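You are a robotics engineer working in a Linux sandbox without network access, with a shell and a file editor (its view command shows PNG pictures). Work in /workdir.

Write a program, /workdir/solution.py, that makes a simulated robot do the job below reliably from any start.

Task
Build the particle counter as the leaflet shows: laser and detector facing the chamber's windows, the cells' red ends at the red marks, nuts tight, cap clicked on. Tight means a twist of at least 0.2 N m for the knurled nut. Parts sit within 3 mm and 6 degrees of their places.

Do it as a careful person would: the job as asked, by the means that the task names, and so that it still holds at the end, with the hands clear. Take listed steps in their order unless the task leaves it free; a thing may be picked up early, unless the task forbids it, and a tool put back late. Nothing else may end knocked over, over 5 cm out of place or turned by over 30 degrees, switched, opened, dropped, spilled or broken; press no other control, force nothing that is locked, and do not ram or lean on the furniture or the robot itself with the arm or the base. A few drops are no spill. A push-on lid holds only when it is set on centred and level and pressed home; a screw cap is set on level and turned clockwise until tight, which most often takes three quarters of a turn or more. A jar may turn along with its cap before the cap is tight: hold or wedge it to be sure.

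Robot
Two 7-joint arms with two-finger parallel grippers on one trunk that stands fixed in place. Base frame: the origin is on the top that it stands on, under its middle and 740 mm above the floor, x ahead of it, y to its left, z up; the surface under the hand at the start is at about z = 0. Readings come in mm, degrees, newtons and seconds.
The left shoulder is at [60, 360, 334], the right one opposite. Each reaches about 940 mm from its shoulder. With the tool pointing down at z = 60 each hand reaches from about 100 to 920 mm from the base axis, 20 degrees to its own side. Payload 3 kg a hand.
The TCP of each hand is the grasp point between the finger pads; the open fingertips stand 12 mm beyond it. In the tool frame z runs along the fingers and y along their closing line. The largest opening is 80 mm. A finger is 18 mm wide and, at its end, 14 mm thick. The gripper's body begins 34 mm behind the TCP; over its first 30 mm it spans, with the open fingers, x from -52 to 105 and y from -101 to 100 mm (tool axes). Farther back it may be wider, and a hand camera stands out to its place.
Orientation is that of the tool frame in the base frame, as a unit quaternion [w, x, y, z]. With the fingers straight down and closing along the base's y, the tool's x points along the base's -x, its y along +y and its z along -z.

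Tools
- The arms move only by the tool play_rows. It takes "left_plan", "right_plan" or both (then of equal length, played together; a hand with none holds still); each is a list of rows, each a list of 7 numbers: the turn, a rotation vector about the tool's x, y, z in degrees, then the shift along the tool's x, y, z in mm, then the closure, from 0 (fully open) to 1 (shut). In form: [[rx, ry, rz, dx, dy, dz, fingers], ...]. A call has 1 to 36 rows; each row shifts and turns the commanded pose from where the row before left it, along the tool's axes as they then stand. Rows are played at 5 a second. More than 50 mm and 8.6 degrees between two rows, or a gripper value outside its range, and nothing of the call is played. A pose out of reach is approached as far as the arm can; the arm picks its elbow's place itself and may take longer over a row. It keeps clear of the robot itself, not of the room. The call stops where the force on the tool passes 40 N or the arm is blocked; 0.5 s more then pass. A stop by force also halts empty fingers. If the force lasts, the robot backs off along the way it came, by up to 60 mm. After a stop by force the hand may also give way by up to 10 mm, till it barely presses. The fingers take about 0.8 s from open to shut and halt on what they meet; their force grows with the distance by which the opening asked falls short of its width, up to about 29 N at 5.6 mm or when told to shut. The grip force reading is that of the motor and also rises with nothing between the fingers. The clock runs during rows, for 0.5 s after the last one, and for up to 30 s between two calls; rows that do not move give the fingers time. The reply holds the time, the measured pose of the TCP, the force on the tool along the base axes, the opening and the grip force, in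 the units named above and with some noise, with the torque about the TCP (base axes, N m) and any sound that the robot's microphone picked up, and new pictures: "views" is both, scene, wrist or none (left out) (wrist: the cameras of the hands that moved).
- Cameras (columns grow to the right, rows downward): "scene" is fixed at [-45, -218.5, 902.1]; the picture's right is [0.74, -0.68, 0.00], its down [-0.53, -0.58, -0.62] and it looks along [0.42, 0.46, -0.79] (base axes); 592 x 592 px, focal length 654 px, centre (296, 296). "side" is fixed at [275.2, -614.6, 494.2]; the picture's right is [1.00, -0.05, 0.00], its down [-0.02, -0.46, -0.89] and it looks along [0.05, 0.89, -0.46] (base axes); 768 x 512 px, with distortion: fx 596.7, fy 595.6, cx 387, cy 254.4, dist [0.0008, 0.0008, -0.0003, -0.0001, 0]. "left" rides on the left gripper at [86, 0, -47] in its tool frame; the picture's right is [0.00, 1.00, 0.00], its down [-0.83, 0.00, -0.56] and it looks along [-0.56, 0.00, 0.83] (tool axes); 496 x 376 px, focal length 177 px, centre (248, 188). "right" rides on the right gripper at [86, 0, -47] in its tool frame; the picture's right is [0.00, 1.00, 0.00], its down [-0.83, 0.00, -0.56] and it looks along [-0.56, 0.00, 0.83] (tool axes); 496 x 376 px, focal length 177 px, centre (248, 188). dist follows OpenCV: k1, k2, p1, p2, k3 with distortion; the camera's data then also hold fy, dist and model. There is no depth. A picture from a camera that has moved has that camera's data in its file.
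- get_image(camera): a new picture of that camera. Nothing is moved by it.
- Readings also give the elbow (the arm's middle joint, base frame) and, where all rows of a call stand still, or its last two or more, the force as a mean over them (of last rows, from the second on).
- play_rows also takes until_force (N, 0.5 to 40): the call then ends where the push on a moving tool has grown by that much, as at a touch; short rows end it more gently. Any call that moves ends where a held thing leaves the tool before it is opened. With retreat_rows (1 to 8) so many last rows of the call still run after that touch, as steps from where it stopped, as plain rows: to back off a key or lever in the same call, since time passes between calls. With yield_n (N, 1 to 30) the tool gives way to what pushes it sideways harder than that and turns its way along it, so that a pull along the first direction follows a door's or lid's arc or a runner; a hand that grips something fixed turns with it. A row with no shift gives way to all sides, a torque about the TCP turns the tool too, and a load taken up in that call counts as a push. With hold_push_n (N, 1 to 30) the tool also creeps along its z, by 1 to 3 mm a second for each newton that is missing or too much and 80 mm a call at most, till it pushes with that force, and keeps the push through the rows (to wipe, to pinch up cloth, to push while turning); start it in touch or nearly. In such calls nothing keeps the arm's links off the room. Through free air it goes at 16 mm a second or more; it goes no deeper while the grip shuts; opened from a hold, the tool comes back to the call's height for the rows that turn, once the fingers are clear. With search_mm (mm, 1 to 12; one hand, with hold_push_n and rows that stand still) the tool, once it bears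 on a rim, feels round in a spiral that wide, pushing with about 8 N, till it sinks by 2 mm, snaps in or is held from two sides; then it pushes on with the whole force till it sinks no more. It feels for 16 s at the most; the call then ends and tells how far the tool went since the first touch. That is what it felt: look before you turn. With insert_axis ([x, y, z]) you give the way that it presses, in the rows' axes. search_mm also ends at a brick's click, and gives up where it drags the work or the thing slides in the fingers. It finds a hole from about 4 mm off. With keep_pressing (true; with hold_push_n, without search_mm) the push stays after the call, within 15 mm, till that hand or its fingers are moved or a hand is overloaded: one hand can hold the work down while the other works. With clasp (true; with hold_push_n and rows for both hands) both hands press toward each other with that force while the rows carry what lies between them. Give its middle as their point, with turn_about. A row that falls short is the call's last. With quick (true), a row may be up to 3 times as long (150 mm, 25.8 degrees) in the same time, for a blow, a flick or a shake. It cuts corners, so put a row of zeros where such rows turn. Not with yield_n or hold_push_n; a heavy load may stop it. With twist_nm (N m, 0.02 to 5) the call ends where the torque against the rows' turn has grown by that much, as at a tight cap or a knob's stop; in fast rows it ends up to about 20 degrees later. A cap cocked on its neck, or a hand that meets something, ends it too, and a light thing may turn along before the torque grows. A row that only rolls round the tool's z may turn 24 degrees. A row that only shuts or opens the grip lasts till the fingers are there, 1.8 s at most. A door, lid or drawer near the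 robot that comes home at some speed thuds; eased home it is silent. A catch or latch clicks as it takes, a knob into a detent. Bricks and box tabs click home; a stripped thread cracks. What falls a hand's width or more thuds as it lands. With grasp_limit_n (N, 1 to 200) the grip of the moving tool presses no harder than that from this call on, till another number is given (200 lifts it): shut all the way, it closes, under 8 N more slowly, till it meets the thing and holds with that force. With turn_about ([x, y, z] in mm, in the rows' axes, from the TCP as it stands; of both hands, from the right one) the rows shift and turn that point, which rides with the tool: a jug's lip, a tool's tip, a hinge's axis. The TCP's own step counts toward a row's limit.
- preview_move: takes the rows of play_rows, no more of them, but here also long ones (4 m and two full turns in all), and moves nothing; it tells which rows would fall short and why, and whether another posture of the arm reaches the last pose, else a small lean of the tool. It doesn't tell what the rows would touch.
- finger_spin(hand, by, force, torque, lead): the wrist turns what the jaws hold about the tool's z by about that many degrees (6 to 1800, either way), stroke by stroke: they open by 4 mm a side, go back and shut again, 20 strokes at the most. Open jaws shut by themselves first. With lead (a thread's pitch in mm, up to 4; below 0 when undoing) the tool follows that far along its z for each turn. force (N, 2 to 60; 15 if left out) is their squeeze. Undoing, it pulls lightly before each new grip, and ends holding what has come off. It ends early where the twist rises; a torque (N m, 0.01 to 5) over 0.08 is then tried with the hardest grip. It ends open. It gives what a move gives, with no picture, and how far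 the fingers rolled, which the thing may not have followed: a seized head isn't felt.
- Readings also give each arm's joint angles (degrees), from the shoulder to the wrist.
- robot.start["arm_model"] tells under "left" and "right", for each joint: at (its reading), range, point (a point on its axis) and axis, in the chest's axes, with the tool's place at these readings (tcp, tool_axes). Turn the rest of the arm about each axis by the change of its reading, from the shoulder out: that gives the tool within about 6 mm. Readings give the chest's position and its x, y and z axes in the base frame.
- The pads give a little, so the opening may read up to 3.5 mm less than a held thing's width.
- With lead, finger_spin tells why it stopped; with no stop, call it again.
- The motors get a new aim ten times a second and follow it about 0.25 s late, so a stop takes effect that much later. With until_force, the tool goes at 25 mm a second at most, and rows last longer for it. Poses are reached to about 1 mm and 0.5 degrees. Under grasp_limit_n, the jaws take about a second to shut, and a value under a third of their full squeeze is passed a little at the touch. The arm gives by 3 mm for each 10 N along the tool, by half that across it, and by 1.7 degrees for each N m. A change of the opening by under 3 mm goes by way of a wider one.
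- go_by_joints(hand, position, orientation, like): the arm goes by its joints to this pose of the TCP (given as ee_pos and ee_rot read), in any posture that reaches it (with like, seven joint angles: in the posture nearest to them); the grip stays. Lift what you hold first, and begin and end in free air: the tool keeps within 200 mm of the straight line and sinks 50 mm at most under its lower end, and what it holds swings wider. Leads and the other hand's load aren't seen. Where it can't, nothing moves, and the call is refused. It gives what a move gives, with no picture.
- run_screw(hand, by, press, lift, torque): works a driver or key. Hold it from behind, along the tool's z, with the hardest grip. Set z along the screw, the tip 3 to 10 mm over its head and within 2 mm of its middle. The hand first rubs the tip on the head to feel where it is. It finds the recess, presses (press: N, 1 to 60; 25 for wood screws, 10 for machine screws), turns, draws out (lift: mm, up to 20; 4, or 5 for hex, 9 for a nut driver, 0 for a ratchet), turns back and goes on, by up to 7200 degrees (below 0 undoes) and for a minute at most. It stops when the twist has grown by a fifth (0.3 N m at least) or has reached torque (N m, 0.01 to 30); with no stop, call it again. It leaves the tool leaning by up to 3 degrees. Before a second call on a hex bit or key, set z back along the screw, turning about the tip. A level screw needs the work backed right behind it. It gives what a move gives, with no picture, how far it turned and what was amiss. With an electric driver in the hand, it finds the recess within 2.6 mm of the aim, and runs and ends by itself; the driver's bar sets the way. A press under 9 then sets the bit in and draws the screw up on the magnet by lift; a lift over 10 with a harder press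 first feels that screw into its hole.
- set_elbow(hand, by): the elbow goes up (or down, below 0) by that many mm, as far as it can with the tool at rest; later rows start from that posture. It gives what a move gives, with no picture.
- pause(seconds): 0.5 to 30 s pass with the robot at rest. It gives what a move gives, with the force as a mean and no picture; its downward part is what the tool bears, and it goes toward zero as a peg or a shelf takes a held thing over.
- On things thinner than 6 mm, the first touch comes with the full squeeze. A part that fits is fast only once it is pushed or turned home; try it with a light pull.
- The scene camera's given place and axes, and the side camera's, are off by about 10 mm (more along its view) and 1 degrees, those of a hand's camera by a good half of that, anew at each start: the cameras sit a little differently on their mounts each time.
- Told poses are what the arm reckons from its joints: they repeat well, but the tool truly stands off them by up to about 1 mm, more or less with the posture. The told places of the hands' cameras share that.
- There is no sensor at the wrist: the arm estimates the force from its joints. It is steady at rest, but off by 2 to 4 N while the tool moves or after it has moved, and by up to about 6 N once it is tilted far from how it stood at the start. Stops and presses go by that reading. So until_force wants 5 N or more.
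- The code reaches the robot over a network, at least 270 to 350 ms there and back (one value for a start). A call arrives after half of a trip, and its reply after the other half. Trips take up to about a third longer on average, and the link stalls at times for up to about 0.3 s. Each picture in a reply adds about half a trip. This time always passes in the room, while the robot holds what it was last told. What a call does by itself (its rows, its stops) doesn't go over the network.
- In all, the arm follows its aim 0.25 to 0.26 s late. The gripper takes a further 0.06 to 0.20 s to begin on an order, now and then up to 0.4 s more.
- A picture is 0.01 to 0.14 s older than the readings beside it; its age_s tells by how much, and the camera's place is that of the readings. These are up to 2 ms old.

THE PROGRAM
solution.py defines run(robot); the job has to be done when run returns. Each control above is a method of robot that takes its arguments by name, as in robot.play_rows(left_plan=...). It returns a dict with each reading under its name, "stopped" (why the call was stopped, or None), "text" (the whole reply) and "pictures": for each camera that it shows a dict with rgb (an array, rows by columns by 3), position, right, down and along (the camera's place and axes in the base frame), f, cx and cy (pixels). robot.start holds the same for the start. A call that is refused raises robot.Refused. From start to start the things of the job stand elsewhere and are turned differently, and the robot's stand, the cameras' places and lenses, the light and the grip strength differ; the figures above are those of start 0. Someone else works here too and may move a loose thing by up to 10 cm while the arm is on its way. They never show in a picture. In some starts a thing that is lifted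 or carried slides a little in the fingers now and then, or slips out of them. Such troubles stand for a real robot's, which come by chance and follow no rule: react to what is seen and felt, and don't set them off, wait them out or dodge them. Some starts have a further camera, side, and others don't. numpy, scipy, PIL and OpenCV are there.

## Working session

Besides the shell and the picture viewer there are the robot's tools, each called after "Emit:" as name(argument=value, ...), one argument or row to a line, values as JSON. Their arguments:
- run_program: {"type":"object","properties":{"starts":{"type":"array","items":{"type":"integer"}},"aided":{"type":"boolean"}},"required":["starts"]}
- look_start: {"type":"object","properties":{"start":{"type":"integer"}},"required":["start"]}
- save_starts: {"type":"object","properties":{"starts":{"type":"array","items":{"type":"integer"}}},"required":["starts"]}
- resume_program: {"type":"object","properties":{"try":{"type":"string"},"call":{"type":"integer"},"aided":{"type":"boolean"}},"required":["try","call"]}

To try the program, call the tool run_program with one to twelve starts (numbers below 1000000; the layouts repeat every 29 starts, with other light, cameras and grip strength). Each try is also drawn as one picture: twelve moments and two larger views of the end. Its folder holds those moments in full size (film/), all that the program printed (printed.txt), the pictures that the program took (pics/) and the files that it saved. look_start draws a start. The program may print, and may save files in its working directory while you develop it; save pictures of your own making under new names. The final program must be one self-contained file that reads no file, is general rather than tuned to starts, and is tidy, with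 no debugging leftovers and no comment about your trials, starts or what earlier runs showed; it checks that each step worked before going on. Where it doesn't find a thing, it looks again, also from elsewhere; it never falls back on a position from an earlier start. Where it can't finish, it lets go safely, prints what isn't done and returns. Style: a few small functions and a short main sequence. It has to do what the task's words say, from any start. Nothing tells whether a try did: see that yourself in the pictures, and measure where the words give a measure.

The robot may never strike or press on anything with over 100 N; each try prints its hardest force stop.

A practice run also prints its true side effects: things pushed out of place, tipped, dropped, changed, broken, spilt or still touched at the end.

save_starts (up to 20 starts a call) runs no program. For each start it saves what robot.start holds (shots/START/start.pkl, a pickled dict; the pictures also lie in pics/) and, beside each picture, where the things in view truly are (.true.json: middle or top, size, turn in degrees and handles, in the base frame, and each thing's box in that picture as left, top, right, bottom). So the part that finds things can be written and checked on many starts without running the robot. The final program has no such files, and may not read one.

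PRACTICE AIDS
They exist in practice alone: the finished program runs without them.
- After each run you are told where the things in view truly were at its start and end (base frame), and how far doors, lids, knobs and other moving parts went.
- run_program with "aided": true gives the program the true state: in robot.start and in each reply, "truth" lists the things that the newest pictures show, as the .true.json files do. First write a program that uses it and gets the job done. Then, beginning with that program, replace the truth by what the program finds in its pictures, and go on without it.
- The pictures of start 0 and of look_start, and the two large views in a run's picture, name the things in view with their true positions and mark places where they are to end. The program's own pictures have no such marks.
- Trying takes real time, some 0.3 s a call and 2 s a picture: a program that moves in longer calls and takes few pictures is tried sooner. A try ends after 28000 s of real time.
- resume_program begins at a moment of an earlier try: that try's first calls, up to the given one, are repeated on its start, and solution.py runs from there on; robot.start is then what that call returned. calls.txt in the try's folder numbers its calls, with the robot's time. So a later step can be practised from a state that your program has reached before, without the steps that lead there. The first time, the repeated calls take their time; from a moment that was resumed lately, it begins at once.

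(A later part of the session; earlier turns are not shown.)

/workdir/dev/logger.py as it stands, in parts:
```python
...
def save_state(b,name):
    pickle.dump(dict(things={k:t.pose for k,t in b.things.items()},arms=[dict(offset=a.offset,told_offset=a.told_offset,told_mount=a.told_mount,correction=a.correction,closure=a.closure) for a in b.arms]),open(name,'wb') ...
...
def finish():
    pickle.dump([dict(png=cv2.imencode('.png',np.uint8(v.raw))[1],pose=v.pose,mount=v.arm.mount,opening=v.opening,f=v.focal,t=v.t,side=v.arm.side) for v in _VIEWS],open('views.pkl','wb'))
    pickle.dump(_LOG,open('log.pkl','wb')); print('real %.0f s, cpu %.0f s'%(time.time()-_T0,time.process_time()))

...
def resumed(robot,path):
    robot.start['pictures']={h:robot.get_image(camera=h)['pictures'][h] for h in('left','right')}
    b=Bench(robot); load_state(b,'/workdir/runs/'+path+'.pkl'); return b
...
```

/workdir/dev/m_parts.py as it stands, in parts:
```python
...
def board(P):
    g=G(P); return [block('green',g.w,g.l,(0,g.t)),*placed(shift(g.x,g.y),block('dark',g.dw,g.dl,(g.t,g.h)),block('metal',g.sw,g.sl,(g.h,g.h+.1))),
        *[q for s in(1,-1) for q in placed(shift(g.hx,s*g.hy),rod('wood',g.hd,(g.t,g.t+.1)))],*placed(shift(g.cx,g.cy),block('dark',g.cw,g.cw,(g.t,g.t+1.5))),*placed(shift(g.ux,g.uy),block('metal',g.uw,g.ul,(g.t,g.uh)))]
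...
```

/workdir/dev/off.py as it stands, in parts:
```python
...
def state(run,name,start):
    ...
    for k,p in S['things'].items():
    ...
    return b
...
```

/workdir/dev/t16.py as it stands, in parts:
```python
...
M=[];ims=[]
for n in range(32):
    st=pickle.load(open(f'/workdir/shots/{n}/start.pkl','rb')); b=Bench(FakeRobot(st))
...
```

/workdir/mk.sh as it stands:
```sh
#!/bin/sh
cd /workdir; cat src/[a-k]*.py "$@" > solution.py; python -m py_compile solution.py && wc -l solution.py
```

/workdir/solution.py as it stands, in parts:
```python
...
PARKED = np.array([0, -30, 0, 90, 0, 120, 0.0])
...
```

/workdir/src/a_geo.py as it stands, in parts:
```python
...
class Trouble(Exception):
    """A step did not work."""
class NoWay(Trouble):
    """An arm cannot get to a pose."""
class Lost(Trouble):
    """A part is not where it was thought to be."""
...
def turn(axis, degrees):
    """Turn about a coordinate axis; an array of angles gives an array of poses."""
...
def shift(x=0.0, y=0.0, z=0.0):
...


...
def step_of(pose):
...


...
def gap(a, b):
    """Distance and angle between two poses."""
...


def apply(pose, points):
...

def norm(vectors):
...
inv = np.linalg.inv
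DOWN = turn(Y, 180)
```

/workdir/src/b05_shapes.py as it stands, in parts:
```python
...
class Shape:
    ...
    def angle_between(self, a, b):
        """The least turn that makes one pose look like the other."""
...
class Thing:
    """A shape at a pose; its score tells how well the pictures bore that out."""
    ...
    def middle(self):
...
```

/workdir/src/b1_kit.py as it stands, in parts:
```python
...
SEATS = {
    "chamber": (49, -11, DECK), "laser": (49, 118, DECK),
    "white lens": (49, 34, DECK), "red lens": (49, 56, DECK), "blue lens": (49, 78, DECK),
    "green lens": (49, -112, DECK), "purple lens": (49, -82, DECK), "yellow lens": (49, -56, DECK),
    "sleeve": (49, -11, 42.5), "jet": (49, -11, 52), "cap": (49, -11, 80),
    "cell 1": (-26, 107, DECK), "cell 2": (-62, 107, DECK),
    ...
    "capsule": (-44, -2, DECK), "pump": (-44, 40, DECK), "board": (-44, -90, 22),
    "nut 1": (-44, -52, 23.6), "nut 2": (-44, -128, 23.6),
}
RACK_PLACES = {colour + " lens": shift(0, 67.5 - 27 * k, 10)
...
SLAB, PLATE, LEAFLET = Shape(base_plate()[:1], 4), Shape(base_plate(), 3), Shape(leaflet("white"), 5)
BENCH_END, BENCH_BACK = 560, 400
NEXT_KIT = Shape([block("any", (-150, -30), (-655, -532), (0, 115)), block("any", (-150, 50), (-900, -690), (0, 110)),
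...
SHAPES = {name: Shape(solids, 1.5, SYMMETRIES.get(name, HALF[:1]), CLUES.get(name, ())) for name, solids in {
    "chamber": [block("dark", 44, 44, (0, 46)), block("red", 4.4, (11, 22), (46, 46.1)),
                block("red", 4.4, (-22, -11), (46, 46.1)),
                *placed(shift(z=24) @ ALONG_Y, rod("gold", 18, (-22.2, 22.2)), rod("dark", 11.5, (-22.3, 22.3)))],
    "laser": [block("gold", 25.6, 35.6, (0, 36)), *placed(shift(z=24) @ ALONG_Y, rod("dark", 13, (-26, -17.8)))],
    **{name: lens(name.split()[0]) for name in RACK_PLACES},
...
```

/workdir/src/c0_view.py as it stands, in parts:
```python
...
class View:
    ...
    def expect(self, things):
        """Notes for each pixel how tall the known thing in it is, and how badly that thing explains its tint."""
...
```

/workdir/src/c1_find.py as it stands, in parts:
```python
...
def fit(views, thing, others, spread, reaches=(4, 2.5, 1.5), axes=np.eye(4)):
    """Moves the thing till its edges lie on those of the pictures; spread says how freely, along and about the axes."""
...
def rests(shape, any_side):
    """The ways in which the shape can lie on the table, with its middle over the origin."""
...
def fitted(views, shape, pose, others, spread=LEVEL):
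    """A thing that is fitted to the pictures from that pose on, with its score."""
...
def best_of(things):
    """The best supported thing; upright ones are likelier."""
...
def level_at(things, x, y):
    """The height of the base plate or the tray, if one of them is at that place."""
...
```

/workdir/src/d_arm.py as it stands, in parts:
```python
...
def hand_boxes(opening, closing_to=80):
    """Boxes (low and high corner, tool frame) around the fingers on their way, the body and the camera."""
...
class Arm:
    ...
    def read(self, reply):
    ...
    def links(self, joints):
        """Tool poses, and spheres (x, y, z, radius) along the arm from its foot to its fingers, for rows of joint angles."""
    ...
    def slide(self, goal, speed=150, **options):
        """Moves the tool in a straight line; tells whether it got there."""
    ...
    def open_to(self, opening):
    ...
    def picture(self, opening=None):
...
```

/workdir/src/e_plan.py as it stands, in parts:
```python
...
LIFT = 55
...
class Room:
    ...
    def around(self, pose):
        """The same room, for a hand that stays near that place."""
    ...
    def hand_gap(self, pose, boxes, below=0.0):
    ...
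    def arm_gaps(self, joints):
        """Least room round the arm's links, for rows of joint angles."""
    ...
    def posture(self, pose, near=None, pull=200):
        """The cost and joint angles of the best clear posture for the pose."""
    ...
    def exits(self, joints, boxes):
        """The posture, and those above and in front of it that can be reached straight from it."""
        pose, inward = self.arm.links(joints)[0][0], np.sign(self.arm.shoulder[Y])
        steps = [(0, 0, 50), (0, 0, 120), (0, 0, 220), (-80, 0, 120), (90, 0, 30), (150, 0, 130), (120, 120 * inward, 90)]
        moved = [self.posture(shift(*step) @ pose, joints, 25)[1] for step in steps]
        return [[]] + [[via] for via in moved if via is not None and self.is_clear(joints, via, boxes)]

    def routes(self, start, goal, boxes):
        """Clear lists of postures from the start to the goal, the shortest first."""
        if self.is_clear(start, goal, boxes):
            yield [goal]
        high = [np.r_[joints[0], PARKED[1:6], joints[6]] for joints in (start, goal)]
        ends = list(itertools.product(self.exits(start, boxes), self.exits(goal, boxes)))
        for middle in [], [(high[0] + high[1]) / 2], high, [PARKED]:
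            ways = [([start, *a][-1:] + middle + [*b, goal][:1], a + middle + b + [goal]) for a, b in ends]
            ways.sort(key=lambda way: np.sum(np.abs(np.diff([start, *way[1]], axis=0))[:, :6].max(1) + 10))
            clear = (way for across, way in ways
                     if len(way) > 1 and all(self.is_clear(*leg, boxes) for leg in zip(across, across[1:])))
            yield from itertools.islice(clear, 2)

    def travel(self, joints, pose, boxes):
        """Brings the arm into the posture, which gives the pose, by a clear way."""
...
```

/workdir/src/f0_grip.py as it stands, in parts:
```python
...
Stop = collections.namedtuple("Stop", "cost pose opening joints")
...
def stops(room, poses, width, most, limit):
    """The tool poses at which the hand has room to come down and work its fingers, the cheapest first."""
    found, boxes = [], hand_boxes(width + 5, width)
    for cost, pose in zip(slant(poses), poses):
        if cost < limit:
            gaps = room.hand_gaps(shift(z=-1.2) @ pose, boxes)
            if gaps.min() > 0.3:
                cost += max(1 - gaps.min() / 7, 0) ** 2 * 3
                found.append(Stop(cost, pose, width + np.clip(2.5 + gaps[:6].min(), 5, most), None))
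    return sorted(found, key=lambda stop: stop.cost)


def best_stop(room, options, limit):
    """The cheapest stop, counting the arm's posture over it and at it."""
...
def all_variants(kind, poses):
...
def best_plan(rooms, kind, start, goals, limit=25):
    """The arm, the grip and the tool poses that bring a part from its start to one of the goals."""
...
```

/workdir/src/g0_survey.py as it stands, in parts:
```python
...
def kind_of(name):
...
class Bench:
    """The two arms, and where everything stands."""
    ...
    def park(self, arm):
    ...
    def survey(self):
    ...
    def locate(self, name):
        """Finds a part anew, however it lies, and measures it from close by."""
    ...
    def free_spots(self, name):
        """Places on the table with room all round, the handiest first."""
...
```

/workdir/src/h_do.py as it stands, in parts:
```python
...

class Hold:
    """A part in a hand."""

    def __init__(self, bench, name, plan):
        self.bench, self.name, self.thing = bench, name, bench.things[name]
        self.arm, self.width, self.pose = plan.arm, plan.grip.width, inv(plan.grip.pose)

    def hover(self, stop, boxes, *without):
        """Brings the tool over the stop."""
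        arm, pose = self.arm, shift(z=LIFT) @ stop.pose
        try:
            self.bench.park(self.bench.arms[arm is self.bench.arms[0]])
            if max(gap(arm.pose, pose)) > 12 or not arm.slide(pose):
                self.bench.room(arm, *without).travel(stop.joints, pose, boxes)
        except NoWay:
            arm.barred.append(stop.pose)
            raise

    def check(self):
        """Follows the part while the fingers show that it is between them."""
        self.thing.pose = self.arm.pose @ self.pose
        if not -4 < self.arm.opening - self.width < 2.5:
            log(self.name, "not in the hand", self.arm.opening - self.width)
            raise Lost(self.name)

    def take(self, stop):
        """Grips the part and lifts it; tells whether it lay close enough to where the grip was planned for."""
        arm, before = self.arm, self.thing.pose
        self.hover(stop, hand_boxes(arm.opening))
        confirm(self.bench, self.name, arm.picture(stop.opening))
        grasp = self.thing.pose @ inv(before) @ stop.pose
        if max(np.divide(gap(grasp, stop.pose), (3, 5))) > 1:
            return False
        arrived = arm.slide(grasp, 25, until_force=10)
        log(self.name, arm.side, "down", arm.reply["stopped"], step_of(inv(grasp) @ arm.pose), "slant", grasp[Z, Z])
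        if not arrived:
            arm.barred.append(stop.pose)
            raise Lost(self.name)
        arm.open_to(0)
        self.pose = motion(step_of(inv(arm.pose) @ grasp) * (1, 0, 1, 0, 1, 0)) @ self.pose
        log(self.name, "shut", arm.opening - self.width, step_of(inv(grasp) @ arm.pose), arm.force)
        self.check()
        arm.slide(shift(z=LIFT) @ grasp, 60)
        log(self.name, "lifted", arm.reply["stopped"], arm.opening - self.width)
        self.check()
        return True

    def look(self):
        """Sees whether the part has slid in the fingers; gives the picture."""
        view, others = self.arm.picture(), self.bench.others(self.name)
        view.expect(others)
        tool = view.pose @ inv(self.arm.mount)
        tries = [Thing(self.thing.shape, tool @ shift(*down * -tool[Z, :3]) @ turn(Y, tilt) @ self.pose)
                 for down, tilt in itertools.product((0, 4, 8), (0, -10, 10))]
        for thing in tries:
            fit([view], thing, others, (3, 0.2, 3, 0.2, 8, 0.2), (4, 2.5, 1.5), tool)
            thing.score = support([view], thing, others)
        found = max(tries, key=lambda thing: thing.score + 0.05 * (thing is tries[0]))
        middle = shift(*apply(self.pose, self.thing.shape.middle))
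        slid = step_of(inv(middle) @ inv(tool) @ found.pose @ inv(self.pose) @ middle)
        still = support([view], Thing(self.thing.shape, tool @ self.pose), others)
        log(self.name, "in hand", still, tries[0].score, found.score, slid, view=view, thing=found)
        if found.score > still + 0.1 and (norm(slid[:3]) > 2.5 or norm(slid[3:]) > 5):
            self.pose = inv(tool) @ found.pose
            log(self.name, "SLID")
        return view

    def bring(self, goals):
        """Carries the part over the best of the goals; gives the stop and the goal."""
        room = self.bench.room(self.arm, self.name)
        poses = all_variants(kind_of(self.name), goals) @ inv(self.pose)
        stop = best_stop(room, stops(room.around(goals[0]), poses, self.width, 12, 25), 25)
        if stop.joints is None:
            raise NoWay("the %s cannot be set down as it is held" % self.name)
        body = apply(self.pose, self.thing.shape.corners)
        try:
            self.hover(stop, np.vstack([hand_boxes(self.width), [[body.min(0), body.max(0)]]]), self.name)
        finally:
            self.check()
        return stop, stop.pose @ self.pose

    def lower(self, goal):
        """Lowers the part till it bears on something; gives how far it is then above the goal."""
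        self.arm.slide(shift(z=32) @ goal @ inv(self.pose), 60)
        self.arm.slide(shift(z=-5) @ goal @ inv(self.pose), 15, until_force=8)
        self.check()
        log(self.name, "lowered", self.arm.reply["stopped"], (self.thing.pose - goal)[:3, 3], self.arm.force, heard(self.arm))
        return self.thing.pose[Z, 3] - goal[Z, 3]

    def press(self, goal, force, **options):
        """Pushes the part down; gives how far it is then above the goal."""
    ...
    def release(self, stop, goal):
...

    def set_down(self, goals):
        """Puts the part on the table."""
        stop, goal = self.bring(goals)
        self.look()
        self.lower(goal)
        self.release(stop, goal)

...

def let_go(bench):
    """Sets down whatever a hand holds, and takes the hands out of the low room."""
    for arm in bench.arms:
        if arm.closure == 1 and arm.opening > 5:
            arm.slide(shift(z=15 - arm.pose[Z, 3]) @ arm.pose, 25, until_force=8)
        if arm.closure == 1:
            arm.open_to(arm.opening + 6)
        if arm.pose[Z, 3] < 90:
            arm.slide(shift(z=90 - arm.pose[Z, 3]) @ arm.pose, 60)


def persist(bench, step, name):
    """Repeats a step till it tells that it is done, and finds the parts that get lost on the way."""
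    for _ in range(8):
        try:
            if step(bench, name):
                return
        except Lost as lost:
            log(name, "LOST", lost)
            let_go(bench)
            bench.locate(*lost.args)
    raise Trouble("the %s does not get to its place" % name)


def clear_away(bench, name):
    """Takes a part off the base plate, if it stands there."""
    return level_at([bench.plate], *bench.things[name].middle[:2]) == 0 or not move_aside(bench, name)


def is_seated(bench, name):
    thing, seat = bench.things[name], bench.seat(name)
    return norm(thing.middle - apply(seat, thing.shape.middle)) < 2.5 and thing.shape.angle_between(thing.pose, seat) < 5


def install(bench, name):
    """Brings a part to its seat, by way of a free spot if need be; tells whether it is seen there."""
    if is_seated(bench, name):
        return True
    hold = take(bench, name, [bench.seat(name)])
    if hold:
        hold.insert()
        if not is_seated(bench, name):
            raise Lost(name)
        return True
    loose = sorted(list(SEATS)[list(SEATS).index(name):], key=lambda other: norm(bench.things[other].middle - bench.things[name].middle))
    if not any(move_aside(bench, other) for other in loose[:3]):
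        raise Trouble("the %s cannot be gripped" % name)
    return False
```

View /workdir/v/s.png

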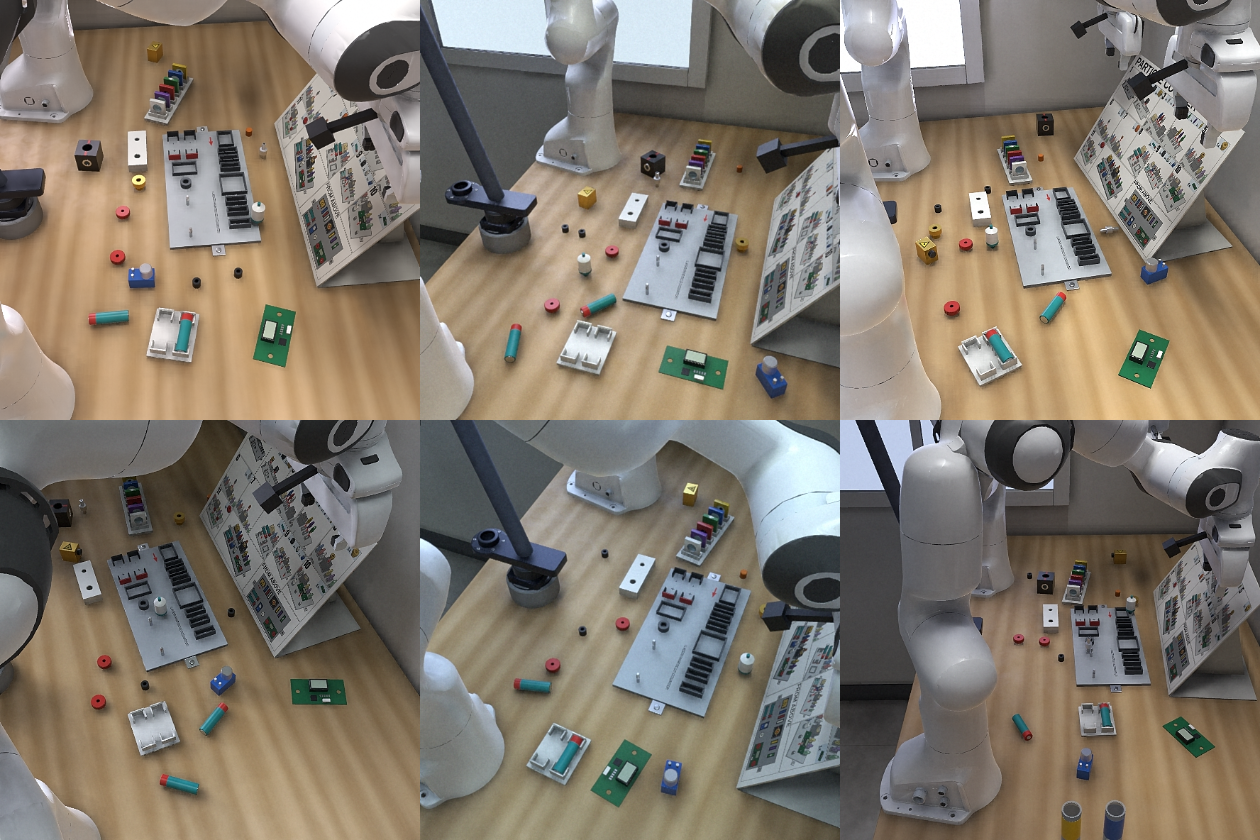

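```bash
cd /workdir; python - <<'EOF'
p='/workdir/src/e_plan.py'; s=open(p).read()
s=s.replace('''        for middle in [], [(high[0] + high[1]) / 2], high, [PARKED]:
''','''        for middle in [], [(high[0] + high[1]) / 2], high, [PARKED]:
            if any(min(self.arm_gaps(via)[0], self.hand_gap(self.arm.links(via)[0][0], boxes, 20)) < 10 for via in middle):
                continue
''')
s=s.replace('''        moved = [self.posture(shift(*step) @ pose, joints, 25)[1] for step in steps]
''','''        moved = [self.posture(shift(*step) @ pose, joints, 25)[1] for step in steps
                 if self.hand_gap(shift(*step) @ pose, boxes, 20) > 3]
''')
open(p,'w').write(s)
p='/workdir/src/b1_kit.py'; s=open(p).read()
s=s.replace('"jet": (49, -11, 52), "cap": (49, -11, 80)','"jet": (49, -11, 51.2), "cap": (49, -11, 81.5)').replace('"nut 1": (-44, -52, 23.6), "nut 2": (-44, -128, 23.6),\n}','"nut 1": (-44, -52, 30), "nut 2": (-44, -128, 30),\n}\nTHREAD = 6.4').replace('BENCH_END, BENCH_BACK = 560, 400','BENCH_END, BENCH_BACK = 548, 400')
open(p,'w').write(s)
p='/workdir/src/h_do.py'; s=open(p).read()
s=s.replace('''class Hold:
''','''def as_seen(bench, view, pose):
    """A pose on the base plate, shifted as the plate is in this picture."""
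    plate = Thing(PLATE, bench.plate.pose)
    fit([view], plate, bench.others("plate"), (1, 1, 1, 0.1, 0.1, 0.2), (2.5, 1.5))
    return shift(*(plate.pose @ inv(bench.plate.pose) @ pose - pose)[:2, 3]) @ pose


def hover(bench, arm, stop, boxes, *without):
    """Brings the tool over the stop."""
    pose = shift(z=LIFT) @ stop.pose
    bench.park(bench.arms[arm is bench.arms[0]])
    try:
        if max(gap(arm.pose, pose)) > 12 or not arm.slide(pose):
            bench.room(arm, *without).travel(stop.joints, pose, boxes)
    except NoWay:
        arm.barred.append(stop.pose)
        raise


class Hold:
''')
a=s.index('    def hover(self'); b=s.index('    def check(self')
s=s[:a]+s[b:]
s=s.replace('''plan.grip.width, inv(plan.grip.pose)
''','''plan.grip.width, inv(plan.grip.pose)
        self.clicked = False
''')
s=s.replace('''        self.thing.pose = self.arm.pose @ self.pose
        if not''','''        self.thing.pose = self.arm.pose @ self.pose
        self.clicked |= "snap" in self.arm.reply["text"]
        if not''')
s=s.replace("self.hover(stop, hand_boxes(arm.opening))","hover(self.bench, arm, stop, hand_boxes(arm.opening))")
s=s.replace('''        """Sees whether the part has slid in the fingers; gives the picture."""''','''        """Sees whether the part has slid in the fingers; gives the picture, or None if it has."""''')
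s=s.replace('''            log(self.name, "SLID")
        return view
''','''            log(self.name, "SLID")
            return None
        return view
''')
a=s.index('    def bring(self'); b=s.index('    def lower(self')
s=s[:a]+'''    def bring(self, goals):
        """Carries the part over the best of the goals; gives the stop, the goal and a picture."""
        for _ in range(6):
            room = self.bench.room(self.arm, self.name)
            poses = all_variants(kind_of(self.name), goals) @ inv(self.pose)
            stop = best_stop(room, stops(room.around(goals[0]), poses, self.width, 12, 25), 25)
            if stop.joints is None:
                break
            body, view = apply(self.pose, self.thing.shape.corners), None
            with contextlib.suppress(NoWay):
                hover(self.bench, self.arm, stop, np.vstack([hand_boxes(self.width), [[body.min(0), body.max(0)]]]), self.name)
                self.check()
                view = self.look()
            self.check()
            if view:
                return stop, stop.pose @ self.pose, view
        raise NoWay("the %s cannot be set down as it is held" % self.name)

'''+s[b:]
a=s.index('    def set_down(self'); b=s.index('def let_go')
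s=s[:a]+'''    def set_down(self, choices):
        """Puts the part on the table, at the first list of poses that the arm can get to."""
        for goals in choices:
            with contextlib.suppress(NoWay):
                stop, goal, _ = self.bring(goals)
                self.lower(goal)
                return self.release(stop, goal)
        raise Trouble("the %s cannot be set down" % self.name)

    def insert(self):
        """Puts the part into its seat; the cap has to click."""
        for _ in range(3):
            stop, goal, view = self.bring([self.bench.seat(self.name)])
            aim = as_seen(self.bench, view, goal)
            log(self.name, "seat", (aim - goal)[:3, 3], "slant", stop.pose[Z, Z])
            home = self.lower(aim) < 2 or self.press(aim, 12, search_mm=5) < 3
            if self.name == "cap":
                home = self.clicked or self.press(aim, 22) < 3 and self.clicked
            if home:
                return self.release(stop, goal)
            self.arm.slide(shift(z=LIFT) @ stop.pose, 40)
        raise NoWay("the %s does not go into its seat" % self.name)


def plan_for(bench, name, start, goals):
    return best_plan([bench.room(arm, name) for arm in bench.arms], kind_of(name), start, goals)


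def take(bench, name, goals):
    """Picks the part with a grip that suits one of the goals; None if there is no such grip."""
    for _ in range(10):
        plan = plan_for(bench, name, bench.things[name].pose, goals)
        if plan is None:
            log(name, "no plan")
            return None
        log(name, "plan", plan.arm.side, plan.grip.cost, plan.start.cost, plan.end.cost)
        hold = Hold(bench, name, plan)
        with contextlib.suppress(NoWay):
            if hold.take(plan.start):
                return hold
    return None


def parking(bench, name):
    """Lists of poses on free spots: upright ones first, then those from which the part can be stood up."""
    ways, spots = rests(bench.things[name].shape, True), bench.free_spots(name)
    upright = ways[:, Z, Z] > 0.9
    yield from (spot @ ways[upright] for spot in spots)
    for spot in spots[:2]:
        poses = [pose for pose in spot @ ways[~upright] if plan_for(bench, name, pose, spot @ ways[upright])]
        yield from [np.array(poses)] if poses else []


def move_aside(bench, name):
    """Sets a part on a free spot, upright if possible; tells whether it could be gripped for that."""
    for goals in parking(bench, name):
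        hold = take(bench, name, goals)
        if hold:
            hold.set_down(itertools.chain([goals], parking(bench, name)))
            return True
    return False


'''+s[b:]
a=s.index('def persist')
s=s[:a]+'''def persist(bench, step, name):
    """Repeats a step till it tells that it is done, and finds the parts that get lost on the way."""
    for arm in bench.arms:
        arm.barred.clear()
    for _ in range(8):
        try:
            if step(bench, name):
                return
        except Trouble as trouble:
            log(name, "TROUBLE", type(trouble).__name__, trouble)
            let_go(bench)
            bench.locate(trouble.args[0] if isinstance(trouble, Lost) else name)
    raise Trouble("the %s does not get to its place" % name)


def clear_away(bench, name):
    """Takes a part off the base plate, if it stands there."""
    return level_at([bench.plate], *bench.things[name].middle[:2]) == 0 or not move_aside(bench, name)


def is_seated(bench, name):
    thing, seat = bench.things[name], bench.seat(name)
    return norm(thing.middle - apply(seat, thing.shape.middle)) < 2.5 and thing.shape.angle_between(thing.pose, seat) < 5


def make_room(bench, name):
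    """Moves the part to a free spot, or else a loose part that stands close to it or to its seat."""
    places = np.array([bench.things[name].middle, bench.seat(name)[:3, 3]])
    apart = {other: norm(places - bench.things[other].middle).min() for other in list(SEATS)[list(SEATS).index(name):]}
    if not any(move_aside(bench, other) for other in sorted(apart, key=apart.get) if apart[other] < 110):
        raise Trouble("the %s cannot be gripped" % name)


def install(bench, name):
    """Brings a part to its seat, by way of a free spot if need be; tells whether it is seen there."""
    if is_seated(bench, name):
        return True
    hold = take(bench, name, [bench.seat(name)])
    if not hold:
        make_room(bench, name)
        return False
    try:
        hold.insert()
    except NoWay:
        hold.set_down(parking(bench, name))
        return False
    if not is_seated(bench, name):
        raise Lost(name)
    return True


'''
open(p,'w').write(s)
open('/workdir/src/i_nuts.py','w').write('''# ---------------------------------------------------------------- nuts

OPEN_ON_NUT, TIGHT = 33, 0.2


def turning_stops(room, seat):
    """(sweep, stop) for an upright hand on a nut: how far it has room to turn, about each heading."""
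    poses = seat @ turn(Z, np.arange(0, 360, 2)) @ shift(z=7) @ DOWN
    clear = [room.hand_gap(pose, hand_boxes(OPEN_ON_NUT, 26)) > 1.5 for pose in poses]
    sweeps = np.minimum(4 * ndimage.distance_transform_edt(np.tile(clear, 3))[180:360] - 4, 66)
    return [(sweep, best_stop(room, [Stop(200 / sweep, pose, OPEN_ON_NUT, None)], 40))
            for sweep, pose in zip(sweeps, poses) if sweep >= 8]


def strokes(arm, centre, sweep, count, twist):
    """Turns the nut clockwise in strokes about the centre pose; tells whether it stood against that twist."""
    arm.open_to(OPEN_ON_NUT)
    arm.slide(centre @ turn(Z, -sweep / 2), 60)
    steps, opened = int(np.ceil(sweep / 22)), arm.closure
    rolls = [0, *[sweep / steps / 2] * 2 * steps, 0, 0, *[-sweep / steps] * steps, 0]
    closures = [1] * (2 * steps + 2) + [opened] * (steps + 2)
    rows = [[0, 0, float(roll), 0, 0, 0, closure] for roll, closure in zip(rolls, closures)]
    reply = arm.read(arm.robot.play_rows(**{arm.side + "_plan": rows * min(count, 36 // len(rows))}, twist_nm=twist))
    arm.aim = arm.pose
    arm.open_to(OPEN_ON_NUT)
    log("strokes", count, twist, reply["stopped"], arm.force, step_of(inv(centre) @ arm.pose))
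    return "torque" in (reply["stopped"] or "")


def thread_left(bench, name, view):
    """How far the nut still stands above the board."""
    others = bench.others(name)
    view.expect(others)
    nut = best_of(fitted([view], SHAPES["nut"], shift(z=-down) @ bench.seat(name), others, (0.4, 0.4, 4, 0, 0, 0))
                  for down in (0, THREAD / 2, THREAD))
    log(name, "thread", nut.score, nut.pose[Z, 3], view=view, thing=nut)
    if nut.score < 0.15:
        raise Lost(name)
    bench.things[name] = nut
    return nut.pose[Z, 3] - bench.seat(name)[Z, 3] + THREAD


def tighten(bench, name):
    """Runs the nut down till it stands against the twist asked for; tells whether it is then seen on the board."""
    options = [(stop.cost, sweep, stop, arm) for arm in bench.arms
               for sweep, stop in turning_stops(bench.room(arm, name).around(bench.seat(name)), bench.seat(name))
               if stop.joints is not None]
    if not options:
        raise Trouble("no hand has room to turn the %s" % name)
    _, sweep, stop, arm = min(options, key=lambda option: option[0])
    log(name, "turn", arm.side, sweep, stop.cost, stop.pose[:2, X])
    hover(bench, arm, stop, hand_boxes(arm.opening))
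    view = arm.picture(OPEN_ON_NUT)
    turns, centre = thread_left(bench, name, view) + 2, as_seen(bench, view, stop.pose)
    if not arm.slide(centre, 25, until_force=10):
        raise NoWay("the hand does not get down to the %s" % name)
    tight = False
    for _ in range(int(turns * 360 / min(5 * sweep, 130)) + 1):
        if strokes(arm, centre, sweep, 5, TIGHT):
            for _ in range(2):
                strokes(arm, centre, min(sweep, 22), 1, 2 * TIGHT)
            tight = strokes(arm, centre, min(sweep, 22), 1, TIGHT)
            if tight:
                break
    arm.slide(shift(z=LIFT) @ centre, 60)
    return thread_left(bench, name, arm.picture()) < 2 and tight


''')
open('/workdir/src/k_run.py','w').write('''# ---------------------------------------------------------------- the job

def run(robot):
    bench, undone = Bench(robot), list(SEATS)
    try:
        bench.survey()
        for name in SEATS:
            persist(bench, clear_away, name)
        for name in SEATS:
            persist(bench, install, name)
            if kind_of(name) == "nut":
                persist(bench, tighten, name)
            undone.remove(name)
    except (Trouble, robot.Refused) as trouble:
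        print("Not done: %s (%s)." % (", ".join(undone), trouble))
    with contextlib.suppress(Trouble, robot.Refused):
        let_go(bench)
        for arm in bench.arms:
            bench.park(arm)
''')
EOF
cat >> dev/logger.py <<'EOF'
_ps=persist
def persist(b,step,name):
    _ps(b,step,name)
    if step is not clear_away: b.arms[0].robot.pause(seconds=0.5); save_state(b,name.replace(' ','')+('t' if step is tighten else '')+'.pkl'); log(name,'DONE',step.__name__)
_sv=Bench.survey
def _survey(self): _sv(self); save_state(self,'survey.pkl'); log('surveyed')
Bench.survey=_survey
_run=run
def run(robot):
    try: _run(robot)
    except Exception: traceback.print_exc(-3)
    finally: finish()
def go_on(robot,path,names):
    b=resumed(robot,path)
    try:
        for name in names:
            persist(b,install,name)
            if kind_of(name)=='nut': persist(b,tighten,name)
    except Exception: traceback.print_exc(-3)
    finally: finish()
EOF
sed -i '/^def plan_for(b,name)/d' dev/off.py
cat > dev/t24.py <<'EOF'
exec(open('/workdir/dev/off.py').read())
def log(*a,**k): pass
b=state('019_start9','board',9)
for k in ('jet','cap'): b.things[k].pose=b.seat(k)
for name in ('nut 1','nut 2'):
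    for arm in b.arms:
        t=time.time(); o=turning_stops(b.room(arm,name).around(b.seat(name)),b.seat(name)); o=sorted(o,key=lambda e:e[1].cost)[:3]
        print(name,arm.side,'%.1fs'%(time.time()-t),[(s,round(st.cost,1),None if st.pose is None else round(np.degrees(np.arctan2(st.pose[1,1],st.pose[0,1])))) for s,st in o])
    b.things[name].pose=b.seat(name)
for name in ('cell 2','cell 1'):
    p=plan_for(b,name,b.things[name].pose,[b.seat(name)]); print(b.things[name].middle,p and (p.arm.side,p.cost,p.start.pose[:3,2],p.start.joints))
EOF
python dev/t24.py
```

```text
nut 1 left 0.2s [(np.float64(24.0), np.float64(8.7), -14), (np.float64(20.0), np.float64(10.4), -16), (np.float64(20.0), np.float64(10.4), -12)]
nut 1 right 0.2s [(np.float64(24.0), np.float64(8.7), 166), (np.float64(24.0), np.float64(9.8), -14), (np.float64(20.0), np.float64(10.4), 164)]
nut 2 left 0.3s [(np.float64(40.0), np.float64(5.4), 2), (np.float64(40.0), np.float64(5.4), 4), (np.float64(36.0), np.float64(5.9), 0)]
nut 2 right 0.2s [(np.float64(40.0), np.float64(5.4), -178), (np.float64(40.0), np.float64(5.4), -176), (np.float64(36.0), np.float64(5.9), -180)]
[ 146.84 -242.77    8.9 ] None
[343.41 157.82  17.  ] ('right', np.float64(2.6533041337303294), array([-0.  , -0.26, -0.97]), array([ 55.43,  35.54,   8.35, 105.07, -14.33,  54.09, -17.  ]))
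```

```bash
cd /workdir; sed -i 's/shift(z=7) @ DOWN/shift(z=13.5) @ DOWN/' src/i_nuts.py; cat >> dev/t24.py <<'EOF'
name='cell 2'
for goals in parking(b,name):
    p=plan_for(b,name,b.things[name].pose,goals); print(goals[0][:3,3],p and (p.arm.side,p.cost,p.grip.width,p.start.pose[:3,2],p.start.joints)); break
EOF
python dev/t24.py | sed 's/np.float64//g'; cat > dev/main2.py <<'EOF'
def run(robot): go_on(robot,'019_start9/board',['nut 1','nut 2','cell 2'])
EOF
./mk.sh dev/logger.py dev/main2.py
```

```text
nut 1 left 0.3s [((28.0), (7.5), -12), ((28.0), (7.5), -10), ((24.0), (8.7), -14)]
nut 1 right 0.3s [((28.0), (7.5), 168), ((28.0), (7.5), 170), ((28.0), (8.6), -12)]
nut 2 left 0.5s [((66.0), (3.4), -20), ((66.0), (3.4), -18), ((66.0), (3.4), -16)]
nut 2 right 0.4s [((66.0), (3.4), 160), ((66.0), (3.4), 162), ((66.0), (3.4), 164)]
[ 146.84 -242.77    8.9 ] None
[343.41 157.82  17.  ] ('right', (2.6533041337303294), array([-0.  , -0.26, -0.97]), array([ 55.43,  35.54,   8.35, 105.07, -14.33,  54.09, -17.  ]))
[ 410.   -234.22   -0.1 ] ('left', (3.1088522430616274), 64, array([-0.54, -0.18, -0.82]), array([ 38.59,  42.58,  38.02, 114.25,  19.18,  33.06,  71.  ]))
1743 solution.py
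```

Emit:
resume_program(
  try="019_start9",
  call=423,
)

```text
start 9: the program ran to its end; ended at 1766 s after 272 calls; force stops 0; side effects: none; picture: runs/025_start9/film.png
truly, at the start (base frame, mm): focusing lens middle [338.0, 403.0, 31.0], turned -91.0 degrees; aperture plate middle [336.0, 349.0, 31.0], turned -91.0 degrees; shaping lens middle [335.0, 295.0, 31.0], turned -91.0 degrees; beam stop middle [338.0, 430.0, 31.0], turned -91.0 degrees; collecting lens middle [336.0, 322.0, 31.0], turned -91.0 degrees; detector plate middle [337.0, 376.0, 31.0], turned -91.0 degrees; laser module middle [121.0, 163.0, 18.0], turned 77.0 degrees; scattering chamber middle [228.0, 331.0, 23.0], turned -116.0 degrees; sheath sleeve middle [474.0, 95.0, 12.0], turned -27.0 degrees; sample jet middle [255.0, 269.0, 20.0], turned -166.0 degrees; exhaust capsule middle [199.0, -57.0, 28.0], turned -146.0 degrees; air pump middle [551.0, -196.0, 22.0], turned 37.0 degrees; battery cell middle [146.0, -242.0, 9.0], turned 109.0 degrees; battery cell middle [252.0, -129.0, 9.0], turned -131.0 degrees; spacer sleeve middle [150.0, 50.0, 7.0], turned -29.0 degrees; spacer sleeve middle [109.0, 55.0, 7.0], turned -40.0 degrees
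truly, at the end (base frame, mm): focusing lens middle [420.0, 128.0, 29.0], turned -90.0 degrees; aperture plate middle [420.0, 106.0, 29.0], turned -89.0 degrees; shaping lens middle [420.0, 84.0, 29.0], turned -90.0 degrees; beam stop middle [420.0, -6.0, 29.0], turned -89.0 degrees; collecting lens middle [420.0, -32.0, 29.0], turned -89.0 degrees; detector plate middle [420.0, -62.0, 29.0], turned -90.0 degrees; laser module middle [420.0, 164.0, 26.0], turned -91.0 degrees; scattering chamber middle [420.0, 39.0, 31.0], turned -90.0 degrees; sheath sleeve middle [420.0, 38.0, 54.0], turned -27.0 degrees; sample jet middle [420.0, 38.0, 71.0], turned 150.0 degrees; exhaust capsule middle [327.0, 48.0, 36.0], turned -131.0 degrees; air pump middle [327.0, 90.0, 30.0], turned -90.0 degrees; battery cell middle [146.0, -242.0, 9.0], turned 109.0 degrees; battery cell middle [345.0, 157.0, 17.0], turned -90.0 degrees; spacer sleeve middle [327.0, -78.0, 15.0], turned -139.0 degrees; display board middle [326.0, -39.0, 28.0], turned -90.0 degrees
Traceback (most recent call last):
  File "solution.py", line 849, in play
    reply = self.read(self.robot.play_rows(**{self.side + "_plan": plan}, **options))
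                      ~~~~~~~~~~~~~~~~~~~~^^^^^^^^^^^^^^^^^^^^^^^^^^^^^^^^^^^^^^^^^^
Refused: -0.050000000000000044 is not a number from 0 to 1
real 672 s, cpu 22 s
```

```bash
cd /workdir; dev/L 025_start9 0 9999 "strokes 5 0.20 None" | cut -c1-130; grep -c "strokes 5" runs/025_start9/log.txt
```

```text
1030 nut 1 plan left 0.04 0.32 0.17
1035 nut 1 seen 0.51 [0 -0.2 0 0 0 -0.1]
1039 nut 1 left down None [0 -0.6 0.1 -0.1 0 -0.1] slant -1.00
1040 nut 1 shut -0.60 [-0.1 -0.5 0.2 -0.1 0 -0.1] [1.2 -0.8 1.2]
1045 nut 1 in hand 0.35 0.39 0.39 [1.9 0 -1.7 0 3.2 0]
1050 nut 1 lowered F [0.2 -0.3 0] [-0.7 -0.9 3.4] 
1055 nut 1 seen 0.48 [0 0.2 0 0 0 0.4]
1055 nut 1 DONE install
1055 nut 1 turn right 28.00 7.52 [-0.2 -1.0]
1066 nut 1 thread 0.52 30.10
1373 nut 1 thread 0.50 24.94
1373 nut 1 turn right 28.00 7.28 [-0.2 -1.0]
1376 nut 1 thread 0.50 25.08
1404 strokes 5 0.20 the torque grew by the amount asked [-0.9 0.5 -0.9] [0 -0.2 -0.1 0 0.2 9.9]
1411 strokes 1 0.40 None [-0.3 1.4 -1.4] [-0.4 -0.3 -0.1 0.1 -0.1 -11.2]
1417 strokes 1 0.40 None [0.1 1.3 0.4] [-0.2 0.1 -0.5 -0.2 0.1 -10.7]
1422 strokes 1 0.20 the torque grew by the amount asked [0.8 -0.5 0.2] [0 -0.3 0.7 0.2 0 -9.7]
1425 nut 1 thread 0.50 24.81
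1425 nut 1 DONE tighten
1425 nut 2 plan left 0.01 0.52 0.38
1436 nut 2 seen 0.61 [-0.1 0.2 0 0 0 -0.4]
1440 nut 2 left down None [0 0.5 0.3 -0.1 0.2 0] slant -1.00
1441 nut 2 shut -0.80 [-0.1 0.3 0.1 -0.1 0.1 0] [-1.5 0.7 1.1]
1445 STOPPED left [62.0 24.0 14.0 132.0 -13.0 26.0 -34.0] [49.0 18.0 9.0 135.0 -6.0 28.0 -27.0] [48.0 18.0 10.0 135.0 -7.0 28.0 -2
1445 nut 2 TROUBLE Trouble the left arm was stopped on its way
1475 nut 2 located [-9.2] [183.6 -147.9 79.4] [0.1 -0.2 1.0]
1506 nut 2 located [58.6] [270.2 -115.1 7.1] [0 0 1.0]
1506 nut 2 plan left 0.01 0.44 0.38
1518 nut 2 seen 0.61 [-0.5 -0.1 0 0 0 -0.4]
1522 nut 2 left down None [-0.1 0.7 0.1 -0.1 0.1 -0.3] slant -1.00
1523 nut 2 shut -0.60 [0.1 0.6 0.3 -0.1 0.1 0.2] [-0.5 0.1 1.9]
1528 nut 2 in hand 0.44 0.47 0.47 [0.2 0.1 -0.4 0 -0.9 0]
1534 nut 2 lowered F [0.2 -0.3 0] [-0.8 -1.2 4.1] 
1538 nut 2 seen 0.58 [-0.4 -0.1 0 0 0 -0.1]
1538 nut 2 DONE install
1538 nut 2 turn left 66.00 3.20 [0.2 1.0]
1543 nut 2 thread 0.55 29.89
1730 strokes 5 0.20 the torque grew by the amount asked [-0.4 0.3 0.6] [-0.6 0.3 0 -0.3 0 3.0]
1737 strokes 1 0.40 None [0.3 2.0 1.0] [0.7 -0.1 0.5 0 0 -11.3]
1743 strokes 1 0.40 None [-0.7 -0.8 1.0] [0.8 0.3 -0.3 0 0.2 -10.9]
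1748 strokes 1 0.20 the torque grew by the amount asked [-0.7 -0.4 -0.6] [-0.7 0.3 -0.4 -0.1 0.1 5.9]
1751 nut 2 thread 0.58 23.63
1751 nut 2 DONE tighten
1751 cell 2 no plan
1751 cell 2 plan left 0.36 2.43 0.28
43
```

```bash
cd /workdir; python - <<'EOF'
p='/workdir/src/f0_grip.py'; s=open(p).read()
s=s.replace("width + np.clip(2.5 + gaps[:6].min(), 5, most), None)","min(width + np.clip(2.5 + gaps[:6].min(), 5, most), 80), None)")
open(p,'w').write(s)
p='/workdir/src/h_do.py'; s=open(p).read()
s=s.replace('''            body, view = apply(self.pose, self.thing.shape.corners), None
            with contextlib.suppress(NoWay):
                hover(self.bench, self.arm, stop, np.vstack([hand_boxes(self.width), [[body.min(0), body.max(0)]]]), self.name)
                self.check()
                view = self.look()
            self.check()
            if view:
''','''            body = apply(self.pose, self.thing.shape.corners)
            try:
                hover(self.bench, self.arm, stop, np.vstack([hand_boxes(self.width), [[body.min(0), body.max(0)]]]), self.name)
            except NoWay:
                continue
            finally:
                self.check()
            view = self.look()
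            if view:
''')
s=s.replace('''        view.expect(others)
        tool = view.pose''','''        self.check()
        view.expect(others)
        tool = view.pose''')
open(p,'w').write(s)
p='/workdir/src/i_nuts.py'; s=open(p).read()
s=s.replace('''    turns, centre = thread_left(bench, name, view) + 2, as_seen(bench, view, stop.pose)
''','''    thread_left(bench, name, view)
    centre = as_seen(bench, view, stop.pose)
''').replace("range(int(turns * 360 / min(5 * sweep, 130)) + 1)","range(32)").replace("arm.picture()) < 2 and","arm.picture()) < 2.5 and")
open(p,'w').write(s)
EOF
./mk.sh dev/logger.py
```

```text
1746 solution.py
```

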